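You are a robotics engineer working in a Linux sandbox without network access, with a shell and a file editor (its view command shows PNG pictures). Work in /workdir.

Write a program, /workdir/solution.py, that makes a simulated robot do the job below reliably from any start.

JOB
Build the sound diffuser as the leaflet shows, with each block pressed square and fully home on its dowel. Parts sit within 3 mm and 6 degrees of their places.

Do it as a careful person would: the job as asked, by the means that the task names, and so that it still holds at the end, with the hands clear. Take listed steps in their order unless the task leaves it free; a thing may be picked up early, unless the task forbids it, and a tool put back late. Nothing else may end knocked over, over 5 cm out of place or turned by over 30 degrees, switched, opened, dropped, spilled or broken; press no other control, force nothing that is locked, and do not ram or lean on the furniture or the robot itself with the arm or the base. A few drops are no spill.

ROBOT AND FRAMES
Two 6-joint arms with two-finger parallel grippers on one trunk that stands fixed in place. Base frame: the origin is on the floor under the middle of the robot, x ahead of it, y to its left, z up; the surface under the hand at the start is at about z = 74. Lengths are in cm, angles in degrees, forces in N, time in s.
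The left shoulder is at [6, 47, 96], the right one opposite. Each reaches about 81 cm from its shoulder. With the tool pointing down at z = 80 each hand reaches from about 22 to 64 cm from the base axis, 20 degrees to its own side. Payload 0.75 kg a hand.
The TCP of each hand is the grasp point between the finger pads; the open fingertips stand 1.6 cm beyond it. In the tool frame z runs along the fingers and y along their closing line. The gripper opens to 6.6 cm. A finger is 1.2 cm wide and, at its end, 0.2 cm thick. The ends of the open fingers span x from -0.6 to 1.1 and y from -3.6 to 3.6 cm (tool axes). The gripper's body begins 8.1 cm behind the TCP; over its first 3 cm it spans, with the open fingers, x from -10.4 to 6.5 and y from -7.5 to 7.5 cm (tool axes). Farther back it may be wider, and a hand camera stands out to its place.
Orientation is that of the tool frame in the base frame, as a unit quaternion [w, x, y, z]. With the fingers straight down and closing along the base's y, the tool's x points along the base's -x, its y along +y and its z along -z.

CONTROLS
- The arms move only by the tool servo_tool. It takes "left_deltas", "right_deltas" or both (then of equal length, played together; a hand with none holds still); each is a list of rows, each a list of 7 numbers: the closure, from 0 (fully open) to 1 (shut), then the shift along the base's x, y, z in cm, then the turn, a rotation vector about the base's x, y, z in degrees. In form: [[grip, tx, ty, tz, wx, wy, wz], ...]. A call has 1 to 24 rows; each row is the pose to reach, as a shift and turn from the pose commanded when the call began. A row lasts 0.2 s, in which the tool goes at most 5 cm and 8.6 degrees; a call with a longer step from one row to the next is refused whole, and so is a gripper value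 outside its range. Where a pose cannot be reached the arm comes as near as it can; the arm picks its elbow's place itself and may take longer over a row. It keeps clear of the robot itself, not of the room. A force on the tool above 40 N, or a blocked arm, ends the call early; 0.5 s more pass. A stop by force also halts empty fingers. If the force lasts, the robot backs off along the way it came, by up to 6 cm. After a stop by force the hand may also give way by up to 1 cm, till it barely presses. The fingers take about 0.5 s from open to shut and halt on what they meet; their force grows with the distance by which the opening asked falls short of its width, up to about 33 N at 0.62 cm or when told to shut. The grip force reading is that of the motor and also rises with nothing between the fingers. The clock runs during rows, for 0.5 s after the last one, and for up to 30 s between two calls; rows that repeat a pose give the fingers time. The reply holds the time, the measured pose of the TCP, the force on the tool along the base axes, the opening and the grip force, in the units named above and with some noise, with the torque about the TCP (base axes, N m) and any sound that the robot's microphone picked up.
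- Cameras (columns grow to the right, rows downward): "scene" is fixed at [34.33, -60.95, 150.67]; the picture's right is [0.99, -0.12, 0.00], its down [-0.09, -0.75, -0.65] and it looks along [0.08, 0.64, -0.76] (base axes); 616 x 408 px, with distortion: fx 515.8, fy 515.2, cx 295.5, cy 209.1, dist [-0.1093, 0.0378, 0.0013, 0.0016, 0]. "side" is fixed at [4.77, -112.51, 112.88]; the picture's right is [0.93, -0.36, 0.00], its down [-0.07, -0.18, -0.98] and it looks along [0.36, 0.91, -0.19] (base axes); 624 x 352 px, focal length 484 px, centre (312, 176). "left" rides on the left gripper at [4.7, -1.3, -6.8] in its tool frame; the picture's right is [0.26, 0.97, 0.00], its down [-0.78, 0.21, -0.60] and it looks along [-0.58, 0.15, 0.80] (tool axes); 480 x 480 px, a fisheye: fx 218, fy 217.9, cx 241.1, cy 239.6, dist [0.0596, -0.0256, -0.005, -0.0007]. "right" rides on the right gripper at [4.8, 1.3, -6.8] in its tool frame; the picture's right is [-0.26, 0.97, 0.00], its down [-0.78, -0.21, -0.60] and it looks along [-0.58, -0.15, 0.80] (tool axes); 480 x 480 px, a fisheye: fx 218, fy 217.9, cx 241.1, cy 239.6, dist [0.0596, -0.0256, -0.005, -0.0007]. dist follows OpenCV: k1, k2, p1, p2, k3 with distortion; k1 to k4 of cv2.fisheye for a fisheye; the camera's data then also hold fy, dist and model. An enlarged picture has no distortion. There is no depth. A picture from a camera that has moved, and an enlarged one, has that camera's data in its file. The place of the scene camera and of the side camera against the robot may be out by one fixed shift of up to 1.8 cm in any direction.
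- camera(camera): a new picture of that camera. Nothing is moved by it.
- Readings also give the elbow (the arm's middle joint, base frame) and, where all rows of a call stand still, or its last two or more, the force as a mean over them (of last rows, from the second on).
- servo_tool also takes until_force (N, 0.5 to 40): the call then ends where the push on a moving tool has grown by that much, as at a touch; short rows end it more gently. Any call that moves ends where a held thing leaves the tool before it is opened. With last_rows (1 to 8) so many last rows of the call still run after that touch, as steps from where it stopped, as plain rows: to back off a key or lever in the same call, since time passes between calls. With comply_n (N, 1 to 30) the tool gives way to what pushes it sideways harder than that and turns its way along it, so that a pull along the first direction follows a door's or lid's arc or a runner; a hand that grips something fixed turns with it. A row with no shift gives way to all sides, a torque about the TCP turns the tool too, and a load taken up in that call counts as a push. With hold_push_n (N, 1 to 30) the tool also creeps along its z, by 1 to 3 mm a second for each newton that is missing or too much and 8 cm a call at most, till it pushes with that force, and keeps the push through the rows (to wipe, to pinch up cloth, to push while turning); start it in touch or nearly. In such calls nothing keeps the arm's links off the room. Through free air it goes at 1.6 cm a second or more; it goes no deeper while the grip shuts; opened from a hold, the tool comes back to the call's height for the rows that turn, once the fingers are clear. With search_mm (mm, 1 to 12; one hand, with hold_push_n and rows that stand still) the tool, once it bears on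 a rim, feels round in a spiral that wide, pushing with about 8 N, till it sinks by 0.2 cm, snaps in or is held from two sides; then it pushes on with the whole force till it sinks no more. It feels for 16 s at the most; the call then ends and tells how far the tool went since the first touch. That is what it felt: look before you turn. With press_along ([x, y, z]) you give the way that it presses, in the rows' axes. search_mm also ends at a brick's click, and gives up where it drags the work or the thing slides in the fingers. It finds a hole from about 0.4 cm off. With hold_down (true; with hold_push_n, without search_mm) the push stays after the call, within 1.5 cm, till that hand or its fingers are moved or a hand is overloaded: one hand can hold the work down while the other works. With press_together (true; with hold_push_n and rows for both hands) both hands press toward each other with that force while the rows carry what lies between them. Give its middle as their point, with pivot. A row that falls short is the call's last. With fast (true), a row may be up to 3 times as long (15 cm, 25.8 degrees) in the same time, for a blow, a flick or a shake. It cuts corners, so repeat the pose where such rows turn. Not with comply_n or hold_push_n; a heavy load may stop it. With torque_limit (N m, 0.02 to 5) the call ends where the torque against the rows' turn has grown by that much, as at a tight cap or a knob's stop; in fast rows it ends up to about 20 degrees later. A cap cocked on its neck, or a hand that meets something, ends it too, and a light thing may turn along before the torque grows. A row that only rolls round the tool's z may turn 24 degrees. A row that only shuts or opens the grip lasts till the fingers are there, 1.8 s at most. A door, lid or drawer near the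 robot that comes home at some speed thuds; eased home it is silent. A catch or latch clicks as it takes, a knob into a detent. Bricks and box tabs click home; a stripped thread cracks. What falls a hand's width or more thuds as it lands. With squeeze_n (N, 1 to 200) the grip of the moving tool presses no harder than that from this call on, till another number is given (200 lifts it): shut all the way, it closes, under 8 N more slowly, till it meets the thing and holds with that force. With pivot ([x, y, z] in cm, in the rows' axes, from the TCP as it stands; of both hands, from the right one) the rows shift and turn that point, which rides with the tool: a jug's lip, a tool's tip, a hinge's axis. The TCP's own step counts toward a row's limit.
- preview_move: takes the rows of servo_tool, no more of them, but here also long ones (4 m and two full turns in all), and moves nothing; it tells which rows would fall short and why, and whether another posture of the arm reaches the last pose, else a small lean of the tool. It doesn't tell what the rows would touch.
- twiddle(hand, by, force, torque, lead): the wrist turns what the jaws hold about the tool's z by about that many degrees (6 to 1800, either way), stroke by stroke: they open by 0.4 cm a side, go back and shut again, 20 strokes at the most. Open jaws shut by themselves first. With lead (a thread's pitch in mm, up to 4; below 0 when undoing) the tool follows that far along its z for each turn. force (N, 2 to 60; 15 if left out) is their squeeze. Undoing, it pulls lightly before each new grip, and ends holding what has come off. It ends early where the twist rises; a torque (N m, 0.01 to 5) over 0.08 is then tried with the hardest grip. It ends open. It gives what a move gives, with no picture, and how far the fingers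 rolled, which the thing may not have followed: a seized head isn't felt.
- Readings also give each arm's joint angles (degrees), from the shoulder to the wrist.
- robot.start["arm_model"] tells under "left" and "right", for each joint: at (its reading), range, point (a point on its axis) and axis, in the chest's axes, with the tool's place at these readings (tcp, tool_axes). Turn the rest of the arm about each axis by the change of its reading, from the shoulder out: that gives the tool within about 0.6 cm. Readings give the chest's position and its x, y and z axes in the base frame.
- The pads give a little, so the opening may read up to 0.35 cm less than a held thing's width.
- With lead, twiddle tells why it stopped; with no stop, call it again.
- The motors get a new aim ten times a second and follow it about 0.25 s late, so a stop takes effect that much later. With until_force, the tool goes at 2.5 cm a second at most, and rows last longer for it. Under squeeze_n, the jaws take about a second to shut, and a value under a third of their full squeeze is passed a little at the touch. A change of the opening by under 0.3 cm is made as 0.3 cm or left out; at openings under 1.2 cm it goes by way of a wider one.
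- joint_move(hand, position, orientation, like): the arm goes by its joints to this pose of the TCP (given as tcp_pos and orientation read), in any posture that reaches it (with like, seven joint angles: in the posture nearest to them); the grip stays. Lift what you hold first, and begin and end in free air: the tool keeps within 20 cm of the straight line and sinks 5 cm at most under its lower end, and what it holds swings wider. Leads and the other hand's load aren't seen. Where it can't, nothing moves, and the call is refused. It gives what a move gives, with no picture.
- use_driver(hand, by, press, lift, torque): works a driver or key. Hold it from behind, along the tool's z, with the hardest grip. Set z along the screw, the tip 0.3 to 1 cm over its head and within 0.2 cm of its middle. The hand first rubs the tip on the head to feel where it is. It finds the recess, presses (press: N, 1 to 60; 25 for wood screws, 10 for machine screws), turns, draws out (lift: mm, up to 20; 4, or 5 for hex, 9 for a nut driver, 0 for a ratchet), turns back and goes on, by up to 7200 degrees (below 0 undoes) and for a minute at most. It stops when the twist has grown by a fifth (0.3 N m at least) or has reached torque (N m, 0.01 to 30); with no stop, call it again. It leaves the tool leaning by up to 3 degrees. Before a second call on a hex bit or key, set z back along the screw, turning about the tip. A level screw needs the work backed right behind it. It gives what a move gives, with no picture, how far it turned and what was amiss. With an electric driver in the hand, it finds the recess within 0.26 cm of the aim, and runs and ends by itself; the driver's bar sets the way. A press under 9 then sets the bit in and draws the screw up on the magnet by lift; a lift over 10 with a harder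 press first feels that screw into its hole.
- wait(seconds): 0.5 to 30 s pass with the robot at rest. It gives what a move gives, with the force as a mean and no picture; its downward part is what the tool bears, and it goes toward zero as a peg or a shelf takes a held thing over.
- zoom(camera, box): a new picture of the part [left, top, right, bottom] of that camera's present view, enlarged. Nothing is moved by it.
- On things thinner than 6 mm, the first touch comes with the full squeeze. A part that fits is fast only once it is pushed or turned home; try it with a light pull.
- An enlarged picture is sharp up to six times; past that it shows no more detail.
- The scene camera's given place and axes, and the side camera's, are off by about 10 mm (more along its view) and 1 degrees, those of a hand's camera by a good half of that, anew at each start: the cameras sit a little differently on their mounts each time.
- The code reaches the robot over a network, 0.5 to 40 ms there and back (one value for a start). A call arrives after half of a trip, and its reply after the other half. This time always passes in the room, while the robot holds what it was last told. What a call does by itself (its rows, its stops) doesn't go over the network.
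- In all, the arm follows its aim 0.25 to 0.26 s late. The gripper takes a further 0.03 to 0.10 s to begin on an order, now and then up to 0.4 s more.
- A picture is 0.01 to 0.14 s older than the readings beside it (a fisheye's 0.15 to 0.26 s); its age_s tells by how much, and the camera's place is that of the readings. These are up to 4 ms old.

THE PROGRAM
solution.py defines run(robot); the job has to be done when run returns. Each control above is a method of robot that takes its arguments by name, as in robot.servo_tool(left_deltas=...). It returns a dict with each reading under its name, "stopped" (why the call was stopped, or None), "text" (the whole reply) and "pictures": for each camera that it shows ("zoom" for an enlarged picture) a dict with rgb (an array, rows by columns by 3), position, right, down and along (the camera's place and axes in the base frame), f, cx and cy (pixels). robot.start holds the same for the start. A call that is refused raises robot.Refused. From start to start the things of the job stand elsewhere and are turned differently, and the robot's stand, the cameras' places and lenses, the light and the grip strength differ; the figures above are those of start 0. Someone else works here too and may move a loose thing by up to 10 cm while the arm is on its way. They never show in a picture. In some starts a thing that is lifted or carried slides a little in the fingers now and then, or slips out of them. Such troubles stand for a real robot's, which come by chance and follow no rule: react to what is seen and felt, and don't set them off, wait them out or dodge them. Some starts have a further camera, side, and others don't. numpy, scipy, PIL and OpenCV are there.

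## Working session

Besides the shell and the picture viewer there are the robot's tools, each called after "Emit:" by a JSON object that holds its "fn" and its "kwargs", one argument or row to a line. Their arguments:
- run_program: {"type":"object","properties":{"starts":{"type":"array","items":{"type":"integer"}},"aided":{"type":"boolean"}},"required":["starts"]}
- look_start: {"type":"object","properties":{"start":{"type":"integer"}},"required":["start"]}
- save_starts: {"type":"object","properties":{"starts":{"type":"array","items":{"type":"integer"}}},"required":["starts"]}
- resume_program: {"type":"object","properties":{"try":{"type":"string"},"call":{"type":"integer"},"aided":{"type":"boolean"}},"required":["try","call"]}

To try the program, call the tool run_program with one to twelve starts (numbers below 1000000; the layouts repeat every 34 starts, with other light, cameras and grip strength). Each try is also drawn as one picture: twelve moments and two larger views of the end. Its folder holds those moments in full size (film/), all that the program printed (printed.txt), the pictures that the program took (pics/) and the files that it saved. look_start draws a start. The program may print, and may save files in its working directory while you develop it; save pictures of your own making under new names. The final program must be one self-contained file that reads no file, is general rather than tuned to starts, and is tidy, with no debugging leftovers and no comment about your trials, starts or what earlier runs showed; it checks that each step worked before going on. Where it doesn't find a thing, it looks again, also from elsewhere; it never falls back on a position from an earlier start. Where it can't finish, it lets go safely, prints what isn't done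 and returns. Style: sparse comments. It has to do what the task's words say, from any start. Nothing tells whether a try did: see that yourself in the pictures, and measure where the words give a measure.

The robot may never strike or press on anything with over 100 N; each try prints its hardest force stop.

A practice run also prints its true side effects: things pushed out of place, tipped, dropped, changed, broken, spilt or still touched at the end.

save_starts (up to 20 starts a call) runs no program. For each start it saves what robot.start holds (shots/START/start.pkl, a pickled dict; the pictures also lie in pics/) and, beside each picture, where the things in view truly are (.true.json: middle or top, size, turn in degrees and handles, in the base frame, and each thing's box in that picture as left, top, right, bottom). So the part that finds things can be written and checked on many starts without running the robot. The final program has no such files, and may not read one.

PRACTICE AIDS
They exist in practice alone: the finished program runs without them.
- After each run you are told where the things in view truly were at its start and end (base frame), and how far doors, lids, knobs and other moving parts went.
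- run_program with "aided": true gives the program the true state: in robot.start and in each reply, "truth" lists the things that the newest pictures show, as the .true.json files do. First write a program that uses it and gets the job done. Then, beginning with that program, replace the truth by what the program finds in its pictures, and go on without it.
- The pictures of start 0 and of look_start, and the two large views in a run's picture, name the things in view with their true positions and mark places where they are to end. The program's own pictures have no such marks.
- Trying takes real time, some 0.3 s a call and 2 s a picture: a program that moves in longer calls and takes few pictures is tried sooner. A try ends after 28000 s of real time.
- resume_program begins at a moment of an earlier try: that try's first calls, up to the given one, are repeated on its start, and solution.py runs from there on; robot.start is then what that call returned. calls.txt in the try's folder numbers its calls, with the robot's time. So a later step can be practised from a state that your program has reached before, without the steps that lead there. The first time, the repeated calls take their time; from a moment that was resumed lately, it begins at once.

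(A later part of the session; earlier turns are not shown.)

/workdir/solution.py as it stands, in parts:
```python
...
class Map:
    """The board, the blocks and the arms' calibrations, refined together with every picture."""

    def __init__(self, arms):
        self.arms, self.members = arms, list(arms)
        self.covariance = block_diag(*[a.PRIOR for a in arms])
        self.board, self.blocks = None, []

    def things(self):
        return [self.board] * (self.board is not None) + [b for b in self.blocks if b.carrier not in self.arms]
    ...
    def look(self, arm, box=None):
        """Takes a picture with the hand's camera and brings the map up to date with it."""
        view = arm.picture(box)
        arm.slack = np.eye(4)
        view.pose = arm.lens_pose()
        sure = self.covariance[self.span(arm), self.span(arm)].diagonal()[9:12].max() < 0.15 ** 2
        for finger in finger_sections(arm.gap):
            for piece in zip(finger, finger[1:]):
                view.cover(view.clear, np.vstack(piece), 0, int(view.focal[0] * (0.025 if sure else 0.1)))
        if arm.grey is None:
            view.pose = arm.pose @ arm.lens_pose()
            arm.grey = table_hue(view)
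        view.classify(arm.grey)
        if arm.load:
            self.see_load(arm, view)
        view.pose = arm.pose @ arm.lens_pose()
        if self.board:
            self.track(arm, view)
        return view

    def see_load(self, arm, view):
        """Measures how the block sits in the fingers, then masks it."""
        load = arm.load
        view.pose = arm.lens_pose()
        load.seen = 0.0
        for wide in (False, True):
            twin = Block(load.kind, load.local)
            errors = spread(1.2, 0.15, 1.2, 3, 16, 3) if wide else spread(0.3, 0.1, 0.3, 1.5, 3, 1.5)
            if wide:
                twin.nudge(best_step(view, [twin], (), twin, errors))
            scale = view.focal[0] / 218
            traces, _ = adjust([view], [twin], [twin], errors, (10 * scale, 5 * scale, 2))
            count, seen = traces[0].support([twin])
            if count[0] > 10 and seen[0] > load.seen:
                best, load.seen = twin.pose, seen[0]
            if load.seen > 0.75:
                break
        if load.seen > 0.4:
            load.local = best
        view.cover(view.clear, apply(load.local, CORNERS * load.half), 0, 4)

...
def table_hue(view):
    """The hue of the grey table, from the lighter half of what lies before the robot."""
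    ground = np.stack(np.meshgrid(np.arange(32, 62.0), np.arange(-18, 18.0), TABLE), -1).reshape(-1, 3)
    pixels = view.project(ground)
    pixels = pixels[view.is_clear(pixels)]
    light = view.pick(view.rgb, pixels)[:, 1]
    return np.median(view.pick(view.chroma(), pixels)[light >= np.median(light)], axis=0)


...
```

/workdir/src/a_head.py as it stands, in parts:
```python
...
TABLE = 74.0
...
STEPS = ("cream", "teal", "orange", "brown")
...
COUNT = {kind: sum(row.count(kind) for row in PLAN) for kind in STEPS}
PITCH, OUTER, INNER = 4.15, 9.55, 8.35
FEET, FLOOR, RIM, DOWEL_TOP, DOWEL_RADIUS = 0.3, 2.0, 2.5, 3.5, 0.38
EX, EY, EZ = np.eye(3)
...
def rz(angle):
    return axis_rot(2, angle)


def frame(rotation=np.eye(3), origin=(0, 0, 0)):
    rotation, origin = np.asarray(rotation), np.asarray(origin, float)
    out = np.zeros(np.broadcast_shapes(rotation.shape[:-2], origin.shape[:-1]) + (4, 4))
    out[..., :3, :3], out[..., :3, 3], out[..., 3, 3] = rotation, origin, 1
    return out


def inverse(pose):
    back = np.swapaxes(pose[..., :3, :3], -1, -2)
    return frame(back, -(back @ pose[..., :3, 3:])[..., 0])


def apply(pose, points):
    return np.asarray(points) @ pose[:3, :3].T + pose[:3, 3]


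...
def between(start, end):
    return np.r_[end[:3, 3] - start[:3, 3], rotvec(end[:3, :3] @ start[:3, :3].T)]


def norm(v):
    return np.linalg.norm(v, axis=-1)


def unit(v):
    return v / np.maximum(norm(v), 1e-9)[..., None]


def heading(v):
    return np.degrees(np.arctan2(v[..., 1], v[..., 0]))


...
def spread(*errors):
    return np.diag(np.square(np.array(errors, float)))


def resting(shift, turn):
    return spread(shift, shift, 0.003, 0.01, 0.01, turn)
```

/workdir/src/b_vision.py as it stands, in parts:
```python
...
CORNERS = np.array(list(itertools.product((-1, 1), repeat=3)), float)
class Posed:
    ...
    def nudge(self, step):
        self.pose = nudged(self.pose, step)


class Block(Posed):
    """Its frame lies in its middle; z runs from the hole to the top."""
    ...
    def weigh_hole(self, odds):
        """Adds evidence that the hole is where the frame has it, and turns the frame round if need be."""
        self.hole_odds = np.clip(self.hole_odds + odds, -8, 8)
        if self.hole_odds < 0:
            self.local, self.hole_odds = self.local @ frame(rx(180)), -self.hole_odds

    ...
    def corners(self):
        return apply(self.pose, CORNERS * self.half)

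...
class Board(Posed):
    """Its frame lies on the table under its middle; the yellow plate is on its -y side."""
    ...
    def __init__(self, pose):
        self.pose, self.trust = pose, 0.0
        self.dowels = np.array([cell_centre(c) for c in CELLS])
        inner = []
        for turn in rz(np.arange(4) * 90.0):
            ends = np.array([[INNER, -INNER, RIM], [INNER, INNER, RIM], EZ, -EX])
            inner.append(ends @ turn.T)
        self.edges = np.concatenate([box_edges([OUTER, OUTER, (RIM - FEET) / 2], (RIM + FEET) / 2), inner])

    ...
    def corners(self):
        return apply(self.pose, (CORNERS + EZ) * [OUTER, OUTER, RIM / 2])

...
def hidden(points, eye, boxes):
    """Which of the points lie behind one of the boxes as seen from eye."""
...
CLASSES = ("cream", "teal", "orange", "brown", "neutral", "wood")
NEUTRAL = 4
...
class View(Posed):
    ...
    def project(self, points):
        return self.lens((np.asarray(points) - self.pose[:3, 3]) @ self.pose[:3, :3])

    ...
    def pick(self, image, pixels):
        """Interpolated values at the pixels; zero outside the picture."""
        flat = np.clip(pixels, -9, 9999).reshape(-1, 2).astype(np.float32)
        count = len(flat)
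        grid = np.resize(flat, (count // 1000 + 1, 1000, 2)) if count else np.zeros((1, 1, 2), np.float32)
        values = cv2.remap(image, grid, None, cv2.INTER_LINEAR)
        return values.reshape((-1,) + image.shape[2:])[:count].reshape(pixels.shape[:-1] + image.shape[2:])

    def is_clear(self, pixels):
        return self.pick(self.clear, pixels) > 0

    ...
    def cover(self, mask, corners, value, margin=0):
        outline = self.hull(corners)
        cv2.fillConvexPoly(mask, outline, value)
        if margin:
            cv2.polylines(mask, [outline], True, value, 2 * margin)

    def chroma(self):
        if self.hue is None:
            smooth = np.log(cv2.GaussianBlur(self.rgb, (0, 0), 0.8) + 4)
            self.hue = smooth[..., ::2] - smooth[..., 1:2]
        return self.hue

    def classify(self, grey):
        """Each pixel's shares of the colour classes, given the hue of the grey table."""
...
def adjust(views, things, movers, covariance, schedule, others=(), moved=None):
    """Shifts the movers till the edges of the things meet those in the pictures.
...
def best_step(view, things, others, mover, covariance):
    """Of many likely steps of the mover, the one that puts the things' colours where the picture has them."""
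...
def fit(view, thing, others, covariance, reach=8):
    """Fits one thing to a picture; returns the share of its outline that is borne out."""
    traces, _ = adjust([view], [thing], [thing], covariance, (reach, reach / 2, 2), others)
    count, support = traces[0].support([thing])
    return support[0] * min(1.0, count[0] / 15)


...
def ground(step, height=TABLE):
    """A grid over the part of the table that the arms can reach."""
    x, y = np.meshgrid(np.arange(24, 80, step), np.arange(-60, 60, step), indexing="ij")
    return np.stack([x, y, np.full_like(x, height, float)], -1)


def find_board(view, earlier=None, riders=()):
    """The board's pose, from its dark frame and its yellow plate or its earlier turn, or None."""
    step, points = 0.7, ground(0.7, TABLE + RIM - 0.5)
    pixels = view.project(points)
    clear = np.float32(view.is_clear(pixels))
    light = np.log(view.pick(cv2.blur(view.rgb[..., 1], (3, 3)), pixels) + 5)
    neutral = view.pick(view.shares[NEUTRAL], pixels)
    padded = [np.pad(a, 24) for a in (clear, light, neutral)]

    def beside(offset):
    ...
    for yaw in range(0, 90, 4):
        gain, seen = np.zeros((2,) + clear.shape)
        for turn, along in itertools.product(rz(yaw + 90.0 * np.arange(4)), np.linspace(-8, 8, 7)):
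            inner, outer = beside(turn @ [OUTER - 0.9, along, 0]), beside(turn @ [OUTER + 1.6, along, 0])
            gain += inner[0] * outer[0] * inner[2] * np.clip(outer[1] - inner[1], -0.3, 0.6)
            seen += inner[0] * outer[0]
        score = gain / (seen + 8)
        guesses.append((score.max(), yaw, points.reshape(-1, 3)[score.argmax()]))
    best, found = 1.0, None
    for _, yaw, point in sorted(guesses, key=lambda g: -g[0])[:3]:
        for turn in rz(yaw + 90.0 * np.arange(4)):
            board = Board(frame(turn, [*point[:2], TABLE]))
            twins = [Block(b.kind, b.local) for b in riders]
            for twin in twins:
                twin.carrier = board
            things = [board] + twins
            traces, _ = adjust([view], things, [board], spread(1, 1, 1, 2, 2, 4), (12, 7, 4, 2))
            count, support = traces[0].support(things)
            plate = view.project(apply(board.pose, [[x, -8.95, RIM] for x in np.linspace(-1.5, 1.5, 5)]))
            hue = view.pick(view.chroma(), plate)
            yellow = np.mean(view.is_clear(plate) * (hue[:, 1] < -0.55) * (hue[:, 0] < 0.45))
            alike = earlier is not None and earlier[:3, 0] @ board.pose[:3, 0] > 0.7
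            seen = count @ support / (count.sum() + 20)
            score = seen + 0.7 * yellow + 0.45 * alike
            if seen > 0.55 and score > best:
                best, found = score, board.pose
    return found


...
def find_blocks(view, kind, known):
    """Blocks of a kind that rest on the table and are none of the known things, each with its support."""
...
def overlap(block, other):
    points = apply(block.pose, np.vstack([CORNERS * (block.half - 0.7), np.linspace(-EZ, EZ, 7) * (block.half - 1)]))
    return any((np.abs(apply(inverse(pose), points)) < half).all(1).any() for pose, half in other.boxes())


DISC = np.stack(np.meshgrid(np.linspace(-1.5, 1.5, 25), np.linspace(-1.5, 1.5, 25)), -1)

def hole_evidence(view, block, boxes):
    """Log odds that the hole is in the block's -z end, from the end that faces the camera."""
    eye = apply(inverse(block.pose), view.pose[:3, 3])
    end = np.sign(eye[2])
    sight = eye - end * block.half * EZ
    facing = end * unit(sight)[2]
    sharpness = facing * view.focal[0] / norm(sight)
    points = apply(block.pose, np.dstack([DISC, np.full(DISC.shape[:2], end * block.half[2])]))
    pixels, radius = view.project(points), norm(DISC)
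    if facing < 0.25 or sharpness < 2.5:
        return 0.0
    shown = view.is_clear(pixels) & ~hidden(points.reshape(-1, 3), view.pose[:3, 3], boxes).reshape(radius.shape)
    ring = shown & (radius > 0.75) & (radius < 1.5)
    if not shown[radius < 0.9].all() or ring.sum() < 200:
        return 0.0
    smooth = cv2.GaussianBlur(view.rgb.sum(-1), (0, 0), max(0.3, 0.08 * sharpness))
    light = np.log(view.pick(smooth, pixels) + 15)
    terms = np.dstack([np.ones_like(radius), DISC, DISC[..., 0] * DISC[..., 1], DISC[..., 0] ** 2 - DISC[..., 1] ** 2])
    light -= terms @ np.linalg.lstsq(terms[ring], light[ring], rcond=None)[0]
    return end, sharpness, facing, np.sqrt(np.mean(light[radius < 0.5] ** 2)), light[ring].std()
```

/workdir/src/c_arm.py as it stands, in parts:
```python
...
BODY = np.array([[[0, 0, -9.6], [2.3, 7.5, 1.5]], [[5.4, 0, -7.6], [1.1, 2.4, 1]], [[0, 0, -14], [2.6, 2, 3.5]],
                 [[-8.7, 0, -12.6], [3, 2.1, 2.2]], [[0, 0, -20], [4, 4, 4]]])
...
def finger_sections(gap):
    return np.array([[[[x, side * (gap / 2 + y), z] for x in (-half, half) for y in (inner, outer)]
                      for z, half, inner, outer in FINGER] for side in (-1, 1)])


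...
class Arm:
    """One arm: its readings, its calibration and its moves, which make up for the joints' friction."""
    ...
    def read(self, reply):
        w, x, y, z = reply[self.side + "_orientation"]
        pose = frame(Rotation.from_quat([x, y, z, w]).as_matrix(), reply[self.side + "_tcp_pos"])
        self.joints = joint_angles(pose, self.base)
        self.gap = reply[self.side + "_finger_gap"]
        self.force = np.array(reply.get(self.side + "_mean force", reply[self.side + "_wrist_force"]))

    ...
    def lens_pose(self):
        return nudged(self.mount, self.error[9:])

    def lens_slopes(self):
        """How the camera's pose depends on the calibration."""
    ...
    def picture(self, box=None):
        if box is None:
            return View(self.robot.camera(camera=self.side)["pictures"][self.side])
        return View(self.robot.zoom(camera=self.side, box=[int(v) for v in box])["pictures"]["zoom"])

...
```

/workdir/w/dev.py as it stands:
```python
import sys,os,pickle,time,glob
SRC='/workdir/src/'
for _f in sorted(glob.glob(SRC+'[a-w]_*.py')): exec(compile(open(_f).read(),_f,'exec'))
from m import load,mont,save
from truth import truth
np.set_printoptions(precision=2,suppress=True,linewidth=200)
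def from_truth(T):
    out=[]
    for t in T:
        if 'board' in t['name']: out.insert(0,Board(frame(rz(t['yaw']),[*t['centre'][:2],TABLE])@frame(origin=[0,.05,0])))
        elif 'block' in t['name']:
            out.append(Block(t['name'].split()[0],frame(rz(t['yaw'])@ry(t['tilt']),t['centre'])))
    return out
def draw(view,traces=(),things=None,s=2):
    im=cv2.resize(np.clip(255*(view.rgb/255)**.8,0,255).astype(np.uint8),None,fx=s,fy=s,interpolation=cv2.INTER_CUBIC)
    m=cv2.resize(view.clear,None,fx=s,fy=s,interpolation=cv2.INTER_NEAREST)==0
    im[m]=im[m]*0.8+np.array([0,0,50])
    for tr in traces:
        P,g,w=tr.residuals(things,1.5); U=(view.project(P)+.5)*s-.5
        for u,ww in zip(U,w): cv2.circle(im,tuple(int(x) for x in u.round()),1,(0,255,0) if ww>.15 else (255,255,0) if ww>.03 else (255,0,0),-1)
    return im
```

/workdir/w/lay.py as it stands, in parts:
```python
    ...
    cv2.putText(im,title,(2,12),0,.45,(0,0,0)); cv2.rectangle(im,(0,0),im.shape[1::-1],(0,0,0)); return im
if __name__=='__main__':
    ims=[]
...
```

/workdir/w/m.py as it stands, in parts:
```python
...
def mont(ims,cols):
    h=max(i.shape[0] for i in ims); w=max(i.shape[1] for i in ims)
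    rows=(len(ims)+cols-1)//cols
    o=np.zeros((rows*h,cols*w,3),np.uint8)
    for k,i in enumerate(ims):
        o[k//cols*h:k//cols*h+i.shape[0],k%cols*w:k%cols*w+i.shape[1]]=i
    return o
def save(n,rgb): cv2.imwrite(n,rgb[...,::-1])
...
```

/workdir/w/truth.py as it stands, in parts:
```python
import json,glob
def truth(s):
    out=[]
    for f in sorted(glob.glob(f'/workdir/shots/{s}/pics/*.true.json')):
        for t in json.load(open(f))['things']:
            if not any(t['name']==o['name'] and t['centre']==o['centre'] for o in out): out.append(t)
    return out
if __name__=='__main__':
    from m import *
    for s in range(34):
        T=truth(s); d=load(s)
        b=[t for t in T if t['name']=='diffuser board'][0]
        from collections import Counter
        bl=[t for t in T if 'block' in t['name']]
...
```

```bash
cd /workdir/src; python - <<'E'
s=open('b_vision.py').read()
i=s.index("def hole_evidence")
s=s[:i]+'''class EndFace:
    """The end of a block that faces the camera, as far as it shows."""

    def __init__(self, view, block, boxes):
        eye = apply(inverse(block.pose), view.pose[:3, 3])
        self.end = np.sign(eye[2])
        sight = eye - self.end * block.half * EZ
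        facing = self.end * unit(sight)[2]
        self.points = apply(block.pose, np.dstack([DISC, np.full(DISC.shape[:2], self.end * block.half[2])]))
        self.span = facing / norm(sight)
        self.shown = facing > 0.25 and self.span > 0.008
        if self.shown:
            covered = hidden(self.points.reshape(-1, 3), view.pose[:3, 3], boxes).reshape(DISC.shape[:2])
            free = view.is_clear(view.project(self.points)) & ~covered
            self.ring = free & (norm(DISC) > 0.75) & (norm(DISC) < 1.5)
            self.shown = free[norm(DISC) < 0.9].all() and self.ring.sum() > 200

    def evidence(self, view):
        """Log odds that the hole is in the block's -z end."""
        sharpness = self.span * view.focal[0]
        smooth = cv2.GaussianBlur(view.rgb.sum(-1), (0, 0), max(0.3, 0.06 * sharpness))
        light = np.log(view.pick(smooth, view.project(self.points)) + 15)
        x, y = DISC[..., 0], DISC[..., 1]
        terms = np.dstack([np.ones_like(x), x, y, x * y, x * x - y * y])
        light -= terms @ np.linalg.lstsq(terms[self.ring], light[self.ring], rcond=None)[0]
        spot, grain = np.sqrt(np.mean(light[norm(DISC) < 0.5] ** 2)), light[self.ring].std()
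        weight = np.interp(grain, [0.08, 0.16], [1, 0]) * np.interp(sharpness, [2, 7], [0, 1])
        return -self.end * weight * np.clip(6 * np.log(spot / 0.1), -3, 4)
'''
i=s.index("            plate = view.project"); j=s.index("            alike = earlier")
s=s[:i]+s[j:]
s=s.replace("score = seen + 0.7 * yellow + 0.45 * alike","score = seen + 0.3 * plate_evidence(view, board.pose, [])[0] + 0.2 * alike").replace("best, found = 1.0, None","best, found = 0.0, None").replace("if seen > 0.55 and score > best","if seen > 0.6 and score > best")
s=s.replace('''def find_board(''','''def plate_evidence(view, pose, boxes):
    """For each quarter turn of the board's frame: 1 if the yellow plate shows where it would lie, -1 if not."""
    plate = np.array([[x, -(OUTER + INNER) / 2, RIM + 0.05] for x in np.linspace(-1.5, 1.5, 5)])
    points = apply(pose, plate @ rz(-90.0 * np.arange(4))).reshape(-1, 3)
    pixels = view.project(points)
    hue = view.pick(view.chroma(), pixels)
    yellow = (hue[:, 1] < -0.55) & (hue[:, 0] < 0.45)
    return (view.is_clear(pixels) * ~hidden(points, view.pose[:3, 3], boxes) * (2 * yellow - 1)).reshape(4, 5).mean(1)


def find_board(''').replace("from its dark frame and its yellow plate or its earlier turn, or None","from its dark frame, its dowels and its plate, or None")
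s=s.replace("self.pose, self.trust = pose, 0.0","self.pose, self.trust, self.plate_odds = pose, 0.0, np.zeros(4)")
open('b_vision.py','w').write(s)
E
cat > d_map.py <<'E'


# ---------------------------------------------------------------- the map

JITTER = spread(0.06, 0.06, 0.06, 0.15, 0.15, 0.15)
SURE = 3.0  # log odds at which a hole's place counts as known


class Map:
    """The board, the blocks and the arms' calibrations, refined together with every picture."""

    def __init__(self, arms):
        self.arms, self.members = arms, list(arms)
        self.covariance = block_diag(*[a.PRIOR for a in arms])
        self.board, self.blocks = None, []
        self.surface = np.zeros((2,) + ground(0.5).shape[:2])  # votes for bare table: grey or wooden, grey

    def things(self):
        return [self.board] * (self.board is not None) + [b for b in self.blocks if b.carrier not in self.arms]

    def loose(self):
        return [b for b in self.blocks if b.carrier is None]

    def seated(self):
        return [b for b in self.blocks if b.cell]

    def known(self, kind):
        return [b for b in self.blocks if b.kind == kind and b.trust > 0.9]

    def span(self, member):
        first = sum(m.size for m in self.members[:self.members.index(member)])
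        return slice(first, first + member.size)

    def forget(self, member):
        if member in self.members:
            span = self.span(member)
            self.covariance = np.delete(np.delete(self.covariance, span, 0), span, 1)
            self.members.remove(member)

    def loosen(self, member, covariance):
        self.forget(member)
        self.members.append(member)
        self.covariance = block_diag(self.covariance, covariance)

    def drop(self, block):
        self.forget(block)
        self.blocks.remove(block)

    def calibrated(self, arm):
        return self.covariance[self.span(arm), self.span(arm)].diagonal()[9:12].max() < 0.15 ** 2

    def look(self, arm):
        """Takes a picture with the hand's camera and brings the map up to date with it."""
        view = arm.picture()
        arm.slack = np.eye(4)
        view.pose, view.support = arm.lens_pose(), {}
        pieces = [np.vstack(piece) for finger in finger_sections(arm.gap) for piece in zip(finger, finger[1:])]
        for piece in pieces + [BODY[0, 0] + CORNERS * BODY[0, 1] * [1, 0.2, 1] + y * EY for y in range(-6, 7, 3)]:
            view.cover(view.clear, piece, 0, 5 if self.calibrated(arm) else 20)
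        if arm.grey is None:
            view.pose = arm.pose @ arm.lens_pose()
            arm.grey = table_hue(view)
        view.classify(arm.grey)
        if arm.load:
            self.see_load(arm, view)
        view.pose = arm.pose @ arm.lens_pose()
        if arm.oriented or self.orient(arm, view):
            self.track(arm, view)
            arm.slack = view.pose @ inverse(arm.pose @ arm.lens_pose())
            self.judge(arm, view)
        return view

    def orient(self, arm, view):
        """Takes the first bearings of a hand's camera from the board."""
        pose = find_board(view, self.board and self.board.pose, self.seated())
        if pose is None:
            return False
        if self.board is None:
            self.board = Board(frame(rz(heading(pose[:3, 0])), [*pose[:2, 3], TABLE]))
            self.loosen(self.board, resting(10, 30))
        quarters = round(heading((inverse(pose) @ self.board.pose)[:3, 0]) / 90)
        view.pose = self.board.pose @ inverse(pose @ frame(rz(90.0 * quarters))) @ view.pose
        arm.oriented = True
        return True

    def see_load(self, arm, view):
        """Measures how the block sits in the fingers, then masks it."""
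        load = arm.load
        view.pose, load.seen = arm.lens_pose(), 0.0
        for wide in (False, True):
            twin = Block(load.kind, load.local)
            errors = spread(1.2, 0.15, 1.2, 3, 16, 3) if wide else spread(0.3, 0.1, 0.3, 1.5, 3, 1.5)
            if wide:
                twin.nudge(best_step(view, [twin], (), twin, errors))
            seen = fit(view, twin, (), errors, 10)
            if seen > load.seen:
                best, load.seen = twin.pose, seen
            if load.seen > 0.8:
                break
        if load.seen > 0.4:
            load.local = best
        face = EndFace(view, Block(load.kind, load.local), [])
        if face.shown and load.seen > 0.7 and load.hole_odds < SURE:
            load.weigh_hole(face.evidence(view))
        view.cover(view.clear, apply(load.local, CORNERS * load.half), 0, 4)

    def track(self, arm, view):
        for member in self.members:
            self.covariance[self.span(member), self.span(member)] += member.DRIFT
        expected, slopes = arm.pose @ arm.lens_pose(), arm.lens_slopes()
        own = slopes @ self.covariance[self.span(arm), self.span(arm)] @ slopes.T + JITTER
        things, schedule = self.things(), (7, 3)
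        if own.diagonal()[3:].max() > 0.6 ** 2:
            schedule = (12, 7, 3)
            if np.allclose(view.pose, expected):
                view.nudge(best_step(view, things, (), view, own))
        traces, _ = adjust([view], things, [view], own, schedule, moved=between(expected, view.pose))
        support = dict(zip(things, zip(*traces[0].support(things, 2.0))))
        self.review_board(view, *support[self.board])
        self.review_blocks(view, support)
        things, shared = self.things(), slopes @ self.covariance[self.span(arm)]
        joint = np.block([[own, shared], [shared.T, self.covariance]])
        moved = np.r_[between(expected, view.pose), np.zeros(len(self.covariance))]
        traces, joint = adjust([view], things, [view] + self.members, joint, (5, 2), moved=moved)
        self.covariance = (joint[6:, 6:] + joint[6:, 6:].T) / 2
        view.trace, view.things = traces[0], things
        view.support = dict(zip(things, zip(*traces[0].support(things))))

    def review_board(self, view, count, seen):
        """Looks for the board if it is not where the map has it."""
        if count > 40 and seen < 0.55 or self.board.trust < 0:
            pose = find_board(view, self.board.pose, self.seated())
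            if pose is not None and pose[2, 2] > 0.998 and abs(pose[2, 3] - TABLE) < 1:
                self.board.pose = frame(rz(heading(pose[:3, 0])), [*pose[:2, 3], TABLE])
                self.board.plate_odds[:], self.board.trust = 0, 0.0
                self.loosen(self.board, resting(2, 5))

    def review_blocks(self, view, support):
        """Looks for the blocks that are missing or not where the map has them."""
        doubtful = [b for b in self.loose() if support[b][0] > 12 and support[b][1] < 0.8]
        for kind in STEPS:
            if len([b for b in self.known(kind) if b not in doubtful]) >= COUNT[kind]:
                continue
            for block, seen in find_blocks(view, kind, [t for t in self.things() if t not in doubtful]):
                rivals = [b for b in doubtful if b in self.blocks and (overlap(block, b) or overlap(b, block))]
                if any(seen < support[b][1] + 0.1 for b in rivals):
                    continue
                for rival in rivals:
                    alike = rival.pose[:3, 2] @ block.pose[:3, 2]
                    if rival.kind == kind and abs(alike) > 0.9:
                        block.weigh_hole(np.sign(alike) * min(rival.hole_odds, 2))
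                        block.trust = min(rival.trust, 1)
                    self.drop(rival)
                self.blocks.append(block)
                self.loosen(block, resting(10, 30))

    def judge(self, arm, view):
        """Weighs what the picture says about each thing, the places of the holes and the bare table."""
        board, boxes = self.board, [b for t in self.things() for b in t.boxes()]
        for thing in [board] + self.loose():
            count, seen = view.support[thing]
            vote = np.interp(seen, [0.3, 0.55, 0.8], [-1.5, 0, 0.8]) * np.clip((count - 8) / 20, 0, 1)
            thing.trust = np.clip(thing.trust + vote, -1, 2.5)
        if view.support[board][1] > 0.6 and not self.seated():
            board.plate_odds += plate_evidence(view, board.pose, boxes)
            quarters = board.plate_odds.argmax()
            board.pose, board.plate_odds = board.pose @ frame(rz(90.0 * quarters)), np.roll(board.plate_odds, -quarters)
        for block in self.loose():
            if block.trust < 0:
                self.drop(block)
            elif view.support[block][1] > 0.65 and block.hole_odds < SURE:
                self.see_hole(arm, view, block, boxes)
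        if self.calibrated(arm) and not arm.load:
            self.see_table(view, boxes)

    def see_hole(self, arm, view, block, boxes):
        face = EndFace(view, block, boxes)
        if face.shown:
            if face.span * view.focal[0] < 7:
                middle = np.clip(view.project(face.points.mean((0, 1))), 35, np.array(view.clear.shape[::-1]) - 36)
                pose, view = view.pose, arm.picture([*middle - 35, *middle + 35])
                view.pose = pose
            block.weigh_hole(face.evidence(view))

    def see_table(self, view, boxes):
        points = ground(0.5)
        pixels = view.project(points)
        near = view.is_clear(pixels) & (norm(points - view.pose[:3, 3]) < 42)
        covered = np.zeros_like(view.clear)
        for pose, half in boxes:
            view.cover(covered, apply(pose, CORNERS * half), 1, 3)
        covered = view.pick(covered, pixels) > 0
        light, grey = view.pick(view.rgb[..., 1], pixels), view.pick(view.shares[NEUTRAL], pixels) > 0.5
        coloured = view.pick(view.shares[CLASSES.index("wood")] + view.shares[CLASSES.index("cream")], pixels) > 0.6
        if (near & ~covered & grey).sum() > 300:
            lit = light > 0.4 * np.median(light[near & ~covered & grey])
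            for votes, bare in zip(self.surface, (lit & (grey | coloured), lit & grey)):
                votes += near * np.where(covered, 0.3, 2.0 * bare - 1)

    def bare(self):
        """Where the table is known to be clear of all but the job's things, on the grid ground(0.5)."""
        either, grey = (cv2.morphologyEx(np.uint8(v > 0), cv2.MORPH_OPEN, np.ones((5, 5))) for v in self.surface)
        either[:np.argmax(grey.sum(1) > 0.5 * grey.sum(1).max())] = 0
        return either


def table_hue(view):
    """The hue of the grey table, from the lighter half of what lies before the robot."""
    points = ground(1.0).reshape(-1, 3)
    pixels = view.project(points[(np.abs(points[:, :2] - [47, 0]) < [15, 18]).all(1)])
    pixels = pixels[view.is_clear(pixels)]
    light = view.pick(view.rgb, pixels)[:, 1]
    return np.median(view.pick(view.chroma(), pixels)[light >= np.median(light)], axis=0)
E
cd ../w; cat > surv.py <<'E'
from dev import *
class Fake:
    def camera(s,camera): return dict(pictures={camera:s.pic})
    def zoom(s,camera,box): return dict(pictures={'zoom':s.pic})
def replay(s,run='014',verbose=False):
    D=pickle.load(open(f'../runs/{run}_start{s}/log.pkl','rb')); R=Fake(); R.start=D['start']
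    arms={h:Arm(R,h) for h in ('left','right')}; M=Map(list(arms.values())); V=[]; line=''
    for e in D['log'][:-1]:
        a=arms[e['side']]; R.pic=e['pic']; a.joints=e['joints']; a.gap=e['gap']; t0=time.time()
        v=M.look(a); V.append(v)
        n,sup=np.array(list(v.support.values()) or [[0,0]]).T
        line+=' %d/%.2f%s'%(len(M.blocks),(n*sup).sum()/max(1,n.sum()),'c'*int(M.calibrated(a)))
    if verbose: print(s,line,M.board.plate_odds)
    return M,V
def compare(M,T):
    D=T[0].pose@inverse(M.board.pose); out=[]
    for b in M.blocks:
        p=D@b.pose; t=min(T[1:],key=lambda t:norm(t.pose[:3,3]-p[:3,3])+9*(t.kind!=b.kind)); b.true=t
        e=norm(t.pose[:3,3]-p[:3,3])
        if e>.35 or b.trust<.9 or (t.pose[:3,2]@p[:3,2])*b.hole_odds<-.5: out.append('%s%s e%.1f t%.1f h%.1f'%(b.kind,p[:3,3].round(),e,b.trust,t.pose[:3,2]@p[:3,2]*b.hole_odds))
    return between(M.board.pose,T[0].pose)[[0,1,5]],out,[(t.kind,t.pose[:3,3]) for t in T[1:] if t not in [b.true for b in M.blocks]]
if __name__=='__main__':
    ims=[]
    for s in map(int,sys.argv[1:]):
        M,V=replay(s,verbose=True); print('   ',*compare(M,from_truth(truth(s))))
        im=np.dstack([M.bare()*150+(M.surface[0]>0)*60,M.bare()*150+(M.surface[1]>0)*60,(M.surface[0]==0)*150]).astype(np.uint8)
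        for t in M.things(): cv2.polylines(im,[cv2.convexHull(((t.corners()[:,1::-1]-[-60,24])*2).round().astype(np.int32))],True,(255,0,0))
        ims.append(cv2.resize(im[::-1,::-1],None,fx=2,fy=2,interpolation=0))
    save('a%s.png'%sys.argv[1],mont(ims,1))
E
(python surv.py 1 8 10 14 > o1.txt 2>&1 & python surv.py 15 24 29 31 > o2.txt 2>&1; wait); cat o1.txt o2.txt; python -c "
from m import *
cv2.imwrite('a.png',np.hstack([cv2.imread('a1.png'),cv2.imread('a15.png')]))"
```

```text
1  10/0.94 13/0.93 13/0.92 14/0.93 14/0.95 14/0.91 14/0.91 14/0.00 14/0.94 14/0.96 14/0.91 14/1.00 14/0.92 14/0.92 [ 7.6 -9.6 -5.2 -8. ]
    [0.14 0.04 0.04] ['brown[ 63. -34.  76.] e0.1 t0.8 h0.0'] []
8  0/0.00 6/0.93 9/0.95 9/0.94 9/0.90 12/0.93 13/0.92 13/0.00 13/0.96 14/0.96 14/0.96 14/0.95 14/0.96 14/0.90 [ 6.  -9.  -6.4 -7. ]
    [0.38 0.48 0.31] ['teal[35. 23. 76.] e0.2 t0.8 h-0.0'] []
10  10/0.91 14/0.97 14/0.91 14/0.91 14/0.97 14/0.97 14/0.93 14/0.00 14/0.92 14/0.93 14/0.96 14/0.99 14/0.94 14/0.94 [ 6.  -7.4 -7.4 -8.6]
    [-0.99 -0.34 -0.34] ['orange[ 60. -21.  76.] e0.1 t2.5 h-0.5'] []
14  10/0.97 14/0.93 14/0.94 14/0.91 14/0.91 14/0.93 14/0.97 14/0.00 14/0.94 14/0.95 14/0.91 14/0.91 14/0.94 14/0.98 [ 3.  -8.6 -8.8 -8.4]
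    [ 0.   -0.07 -0.24] [] []
15  7/0.84 11/0.84 11/0.94 11/0.92 11/0.93 10/0.91 13/0.92 14/0.95 14/0.97 14/0.88 14/0.90 14/0.97 14/0.94 14/0.96 [ 1.  -5.8 -8.6 -8.2]
    [-0.09 -0.92 -1.02] [] []
24  0/0.00 7/0.94 9/0.97 9/0.85 9/0.94 10/0.95 13/0.89 14/0.89 14/0.96 14/0.92 14/0.96 14/0.93 14/0.92 14/0.97 [ 6.  -9.6 -8.  -6.6]
    [ 0.13 -0.23 -0.36] [] []
29  9/0.93 13/0.96 14/0.91 14/0.96 14/0.97 14/0.94 14/0.88 14/0.00 14/0.00 14/0.87 14/0.00 14/1.00 14/0.92 14/0.96 [ 4.2 -7.  -5.6 -7.2]
    [ 0.24 -0.16  0.08] [] []
31  10/0.95 14/0.95 14/0.90 14/0.98 14/0.96 14/0.93 14/0.87 14/0.00 14/0.93 14/0.92 14/0.00 14/0.92 14/0.92 14/0.94 [ 5.8 -8.  -5.  -8. ]
    [-0.27 -0.11 -0.19] [] []
```

View /workdir/w/a.png

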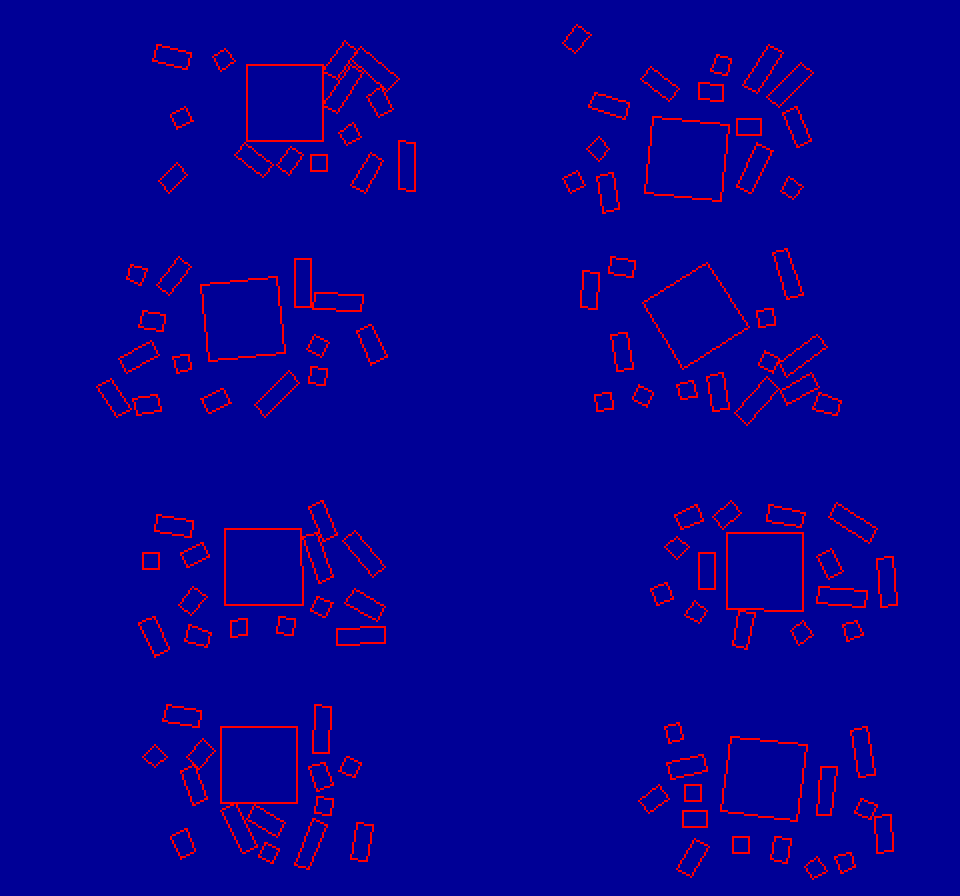

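```bash
cd /workdir/w; cat > t1.py <<'E'
from surv import *
L=Map.look
def lk(s,a):
    v=L(s,a); C=s.covariance[s.span(a),s.span(a)]; S=a.lens_slopes()
    print(a.side[0],'mount',np.sqrt(C.diagonal())[9:12],'view',np.sqrt((S@C@S.T).diagonal()),a.error[9:12]); return v
Map.look=lk
replay(10)
E
python t1.py
```

```text
r mount [0.59 0.59 0.49] view [1.13 1.13 0.12 0.31 0.39 2.89] [ 0.02 -0.12 -0.24]
r mount [0.18 0.18 0.47] view [1.09 1.05 0.07 0.21 0.28 1.64] [-0.44  0.04 -0.31]
r mount [0.16 0.11 0.47] view [0.82 1.21 0.06 0.14 0.19 1.23] [-0.42  0.1  -0.28]
r mount [0.13 0.08 0.38] view [0.72 0.99 0.08 0.14 0.16 1.15] [-0.41  0.08 -0.24]
r mount [0.08 0.07 0.29] view [0.73 0.83 0.07 0.17 0.17 1.12] [-0.33  0.05 -0.41]
r mount [0.05 0.06 0.22] view [0.79 1.03 0.05 0.13 0.15 1.11] [-0.34  0.03 -0.38]
r mount [0.05 0.05 0.21] view [0.99 0.92 0.04 0.12 0.12 1.09] [-0.33  0.04 -0.43]
l mount [0.6 0.6 0.6] view [1.38 1.38 1.06 2.79 2.61 3.37] [0. 0. 0.]
l mount [0.54 0.56 0.5 ] view [0.7  0.67 0.08 0.22 0.25 0.73] [ 0.09  0.06 -0.13]
l mount [0.34 0.41 0.48] view [0.57 0.68 0.08 0.18 0.19 0.56] [ 0.25  0.08 -0.07]
l mount [0.21 0.25 0.46] view [0.63 0.63 0.14 0.29 0.37 0.53] [ 0.1   0.01 -0.02]
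l mount [0.12 0.12 0.39] view [0.59 0.56 0.11 0.32 0.24 0.53] [ 0.16  0.12 -0.13]
l mount [0.06 0.07 0.31] view [0.55 0.62 0.06 0.14 0.17 0.52] [ 0.16  0.08 -0.2 ]
l mount [0.05 0.06 0.29] view [0.5  0.58 0.05 0.12 0.12 0.51] [ 0.18  0.09 -0.22]
```

```bash
cd /workdir/src; sed -i 's/diagonal()\[9:12\].max() < 0.15 \*\* 2/diagonal()[9:11].max() < 0.22 ** 2/' d_map.py; cd ../w; (python surv.py 1 8 10 14 > o1.txt 2>&1 & python surv.py 15 24 29 31 > o2.txt 2>&1; wait); grep -h "^ " o1.txt o2.txt; python -c "
from m import *
cv2.imwrite('a.png',np.hstack([cv2.imread('a1.png'),cv2.imread('a15.png')]))"
```

```text
    [0.14 0.06 0.06] [] []
    [0.38 0.49 0.31] [] []
    [-1.   -0.33 -0.33] ['orange[ 60. -21.  76.] e0.1 t2.5 h-0.5'] []
    [-0.   -0.07 -0.25] [] []
    [-0.07 -0.96 -1.09] ['cream[43. 29. 75.] e0.2 t0.5 h1.6'] []
    [ 0.13 -0.23 -0.35] [] []
    [ 0.25 -0.17  0.08] [] []
    [-0.28 -0.12 -0.21] [] []
```

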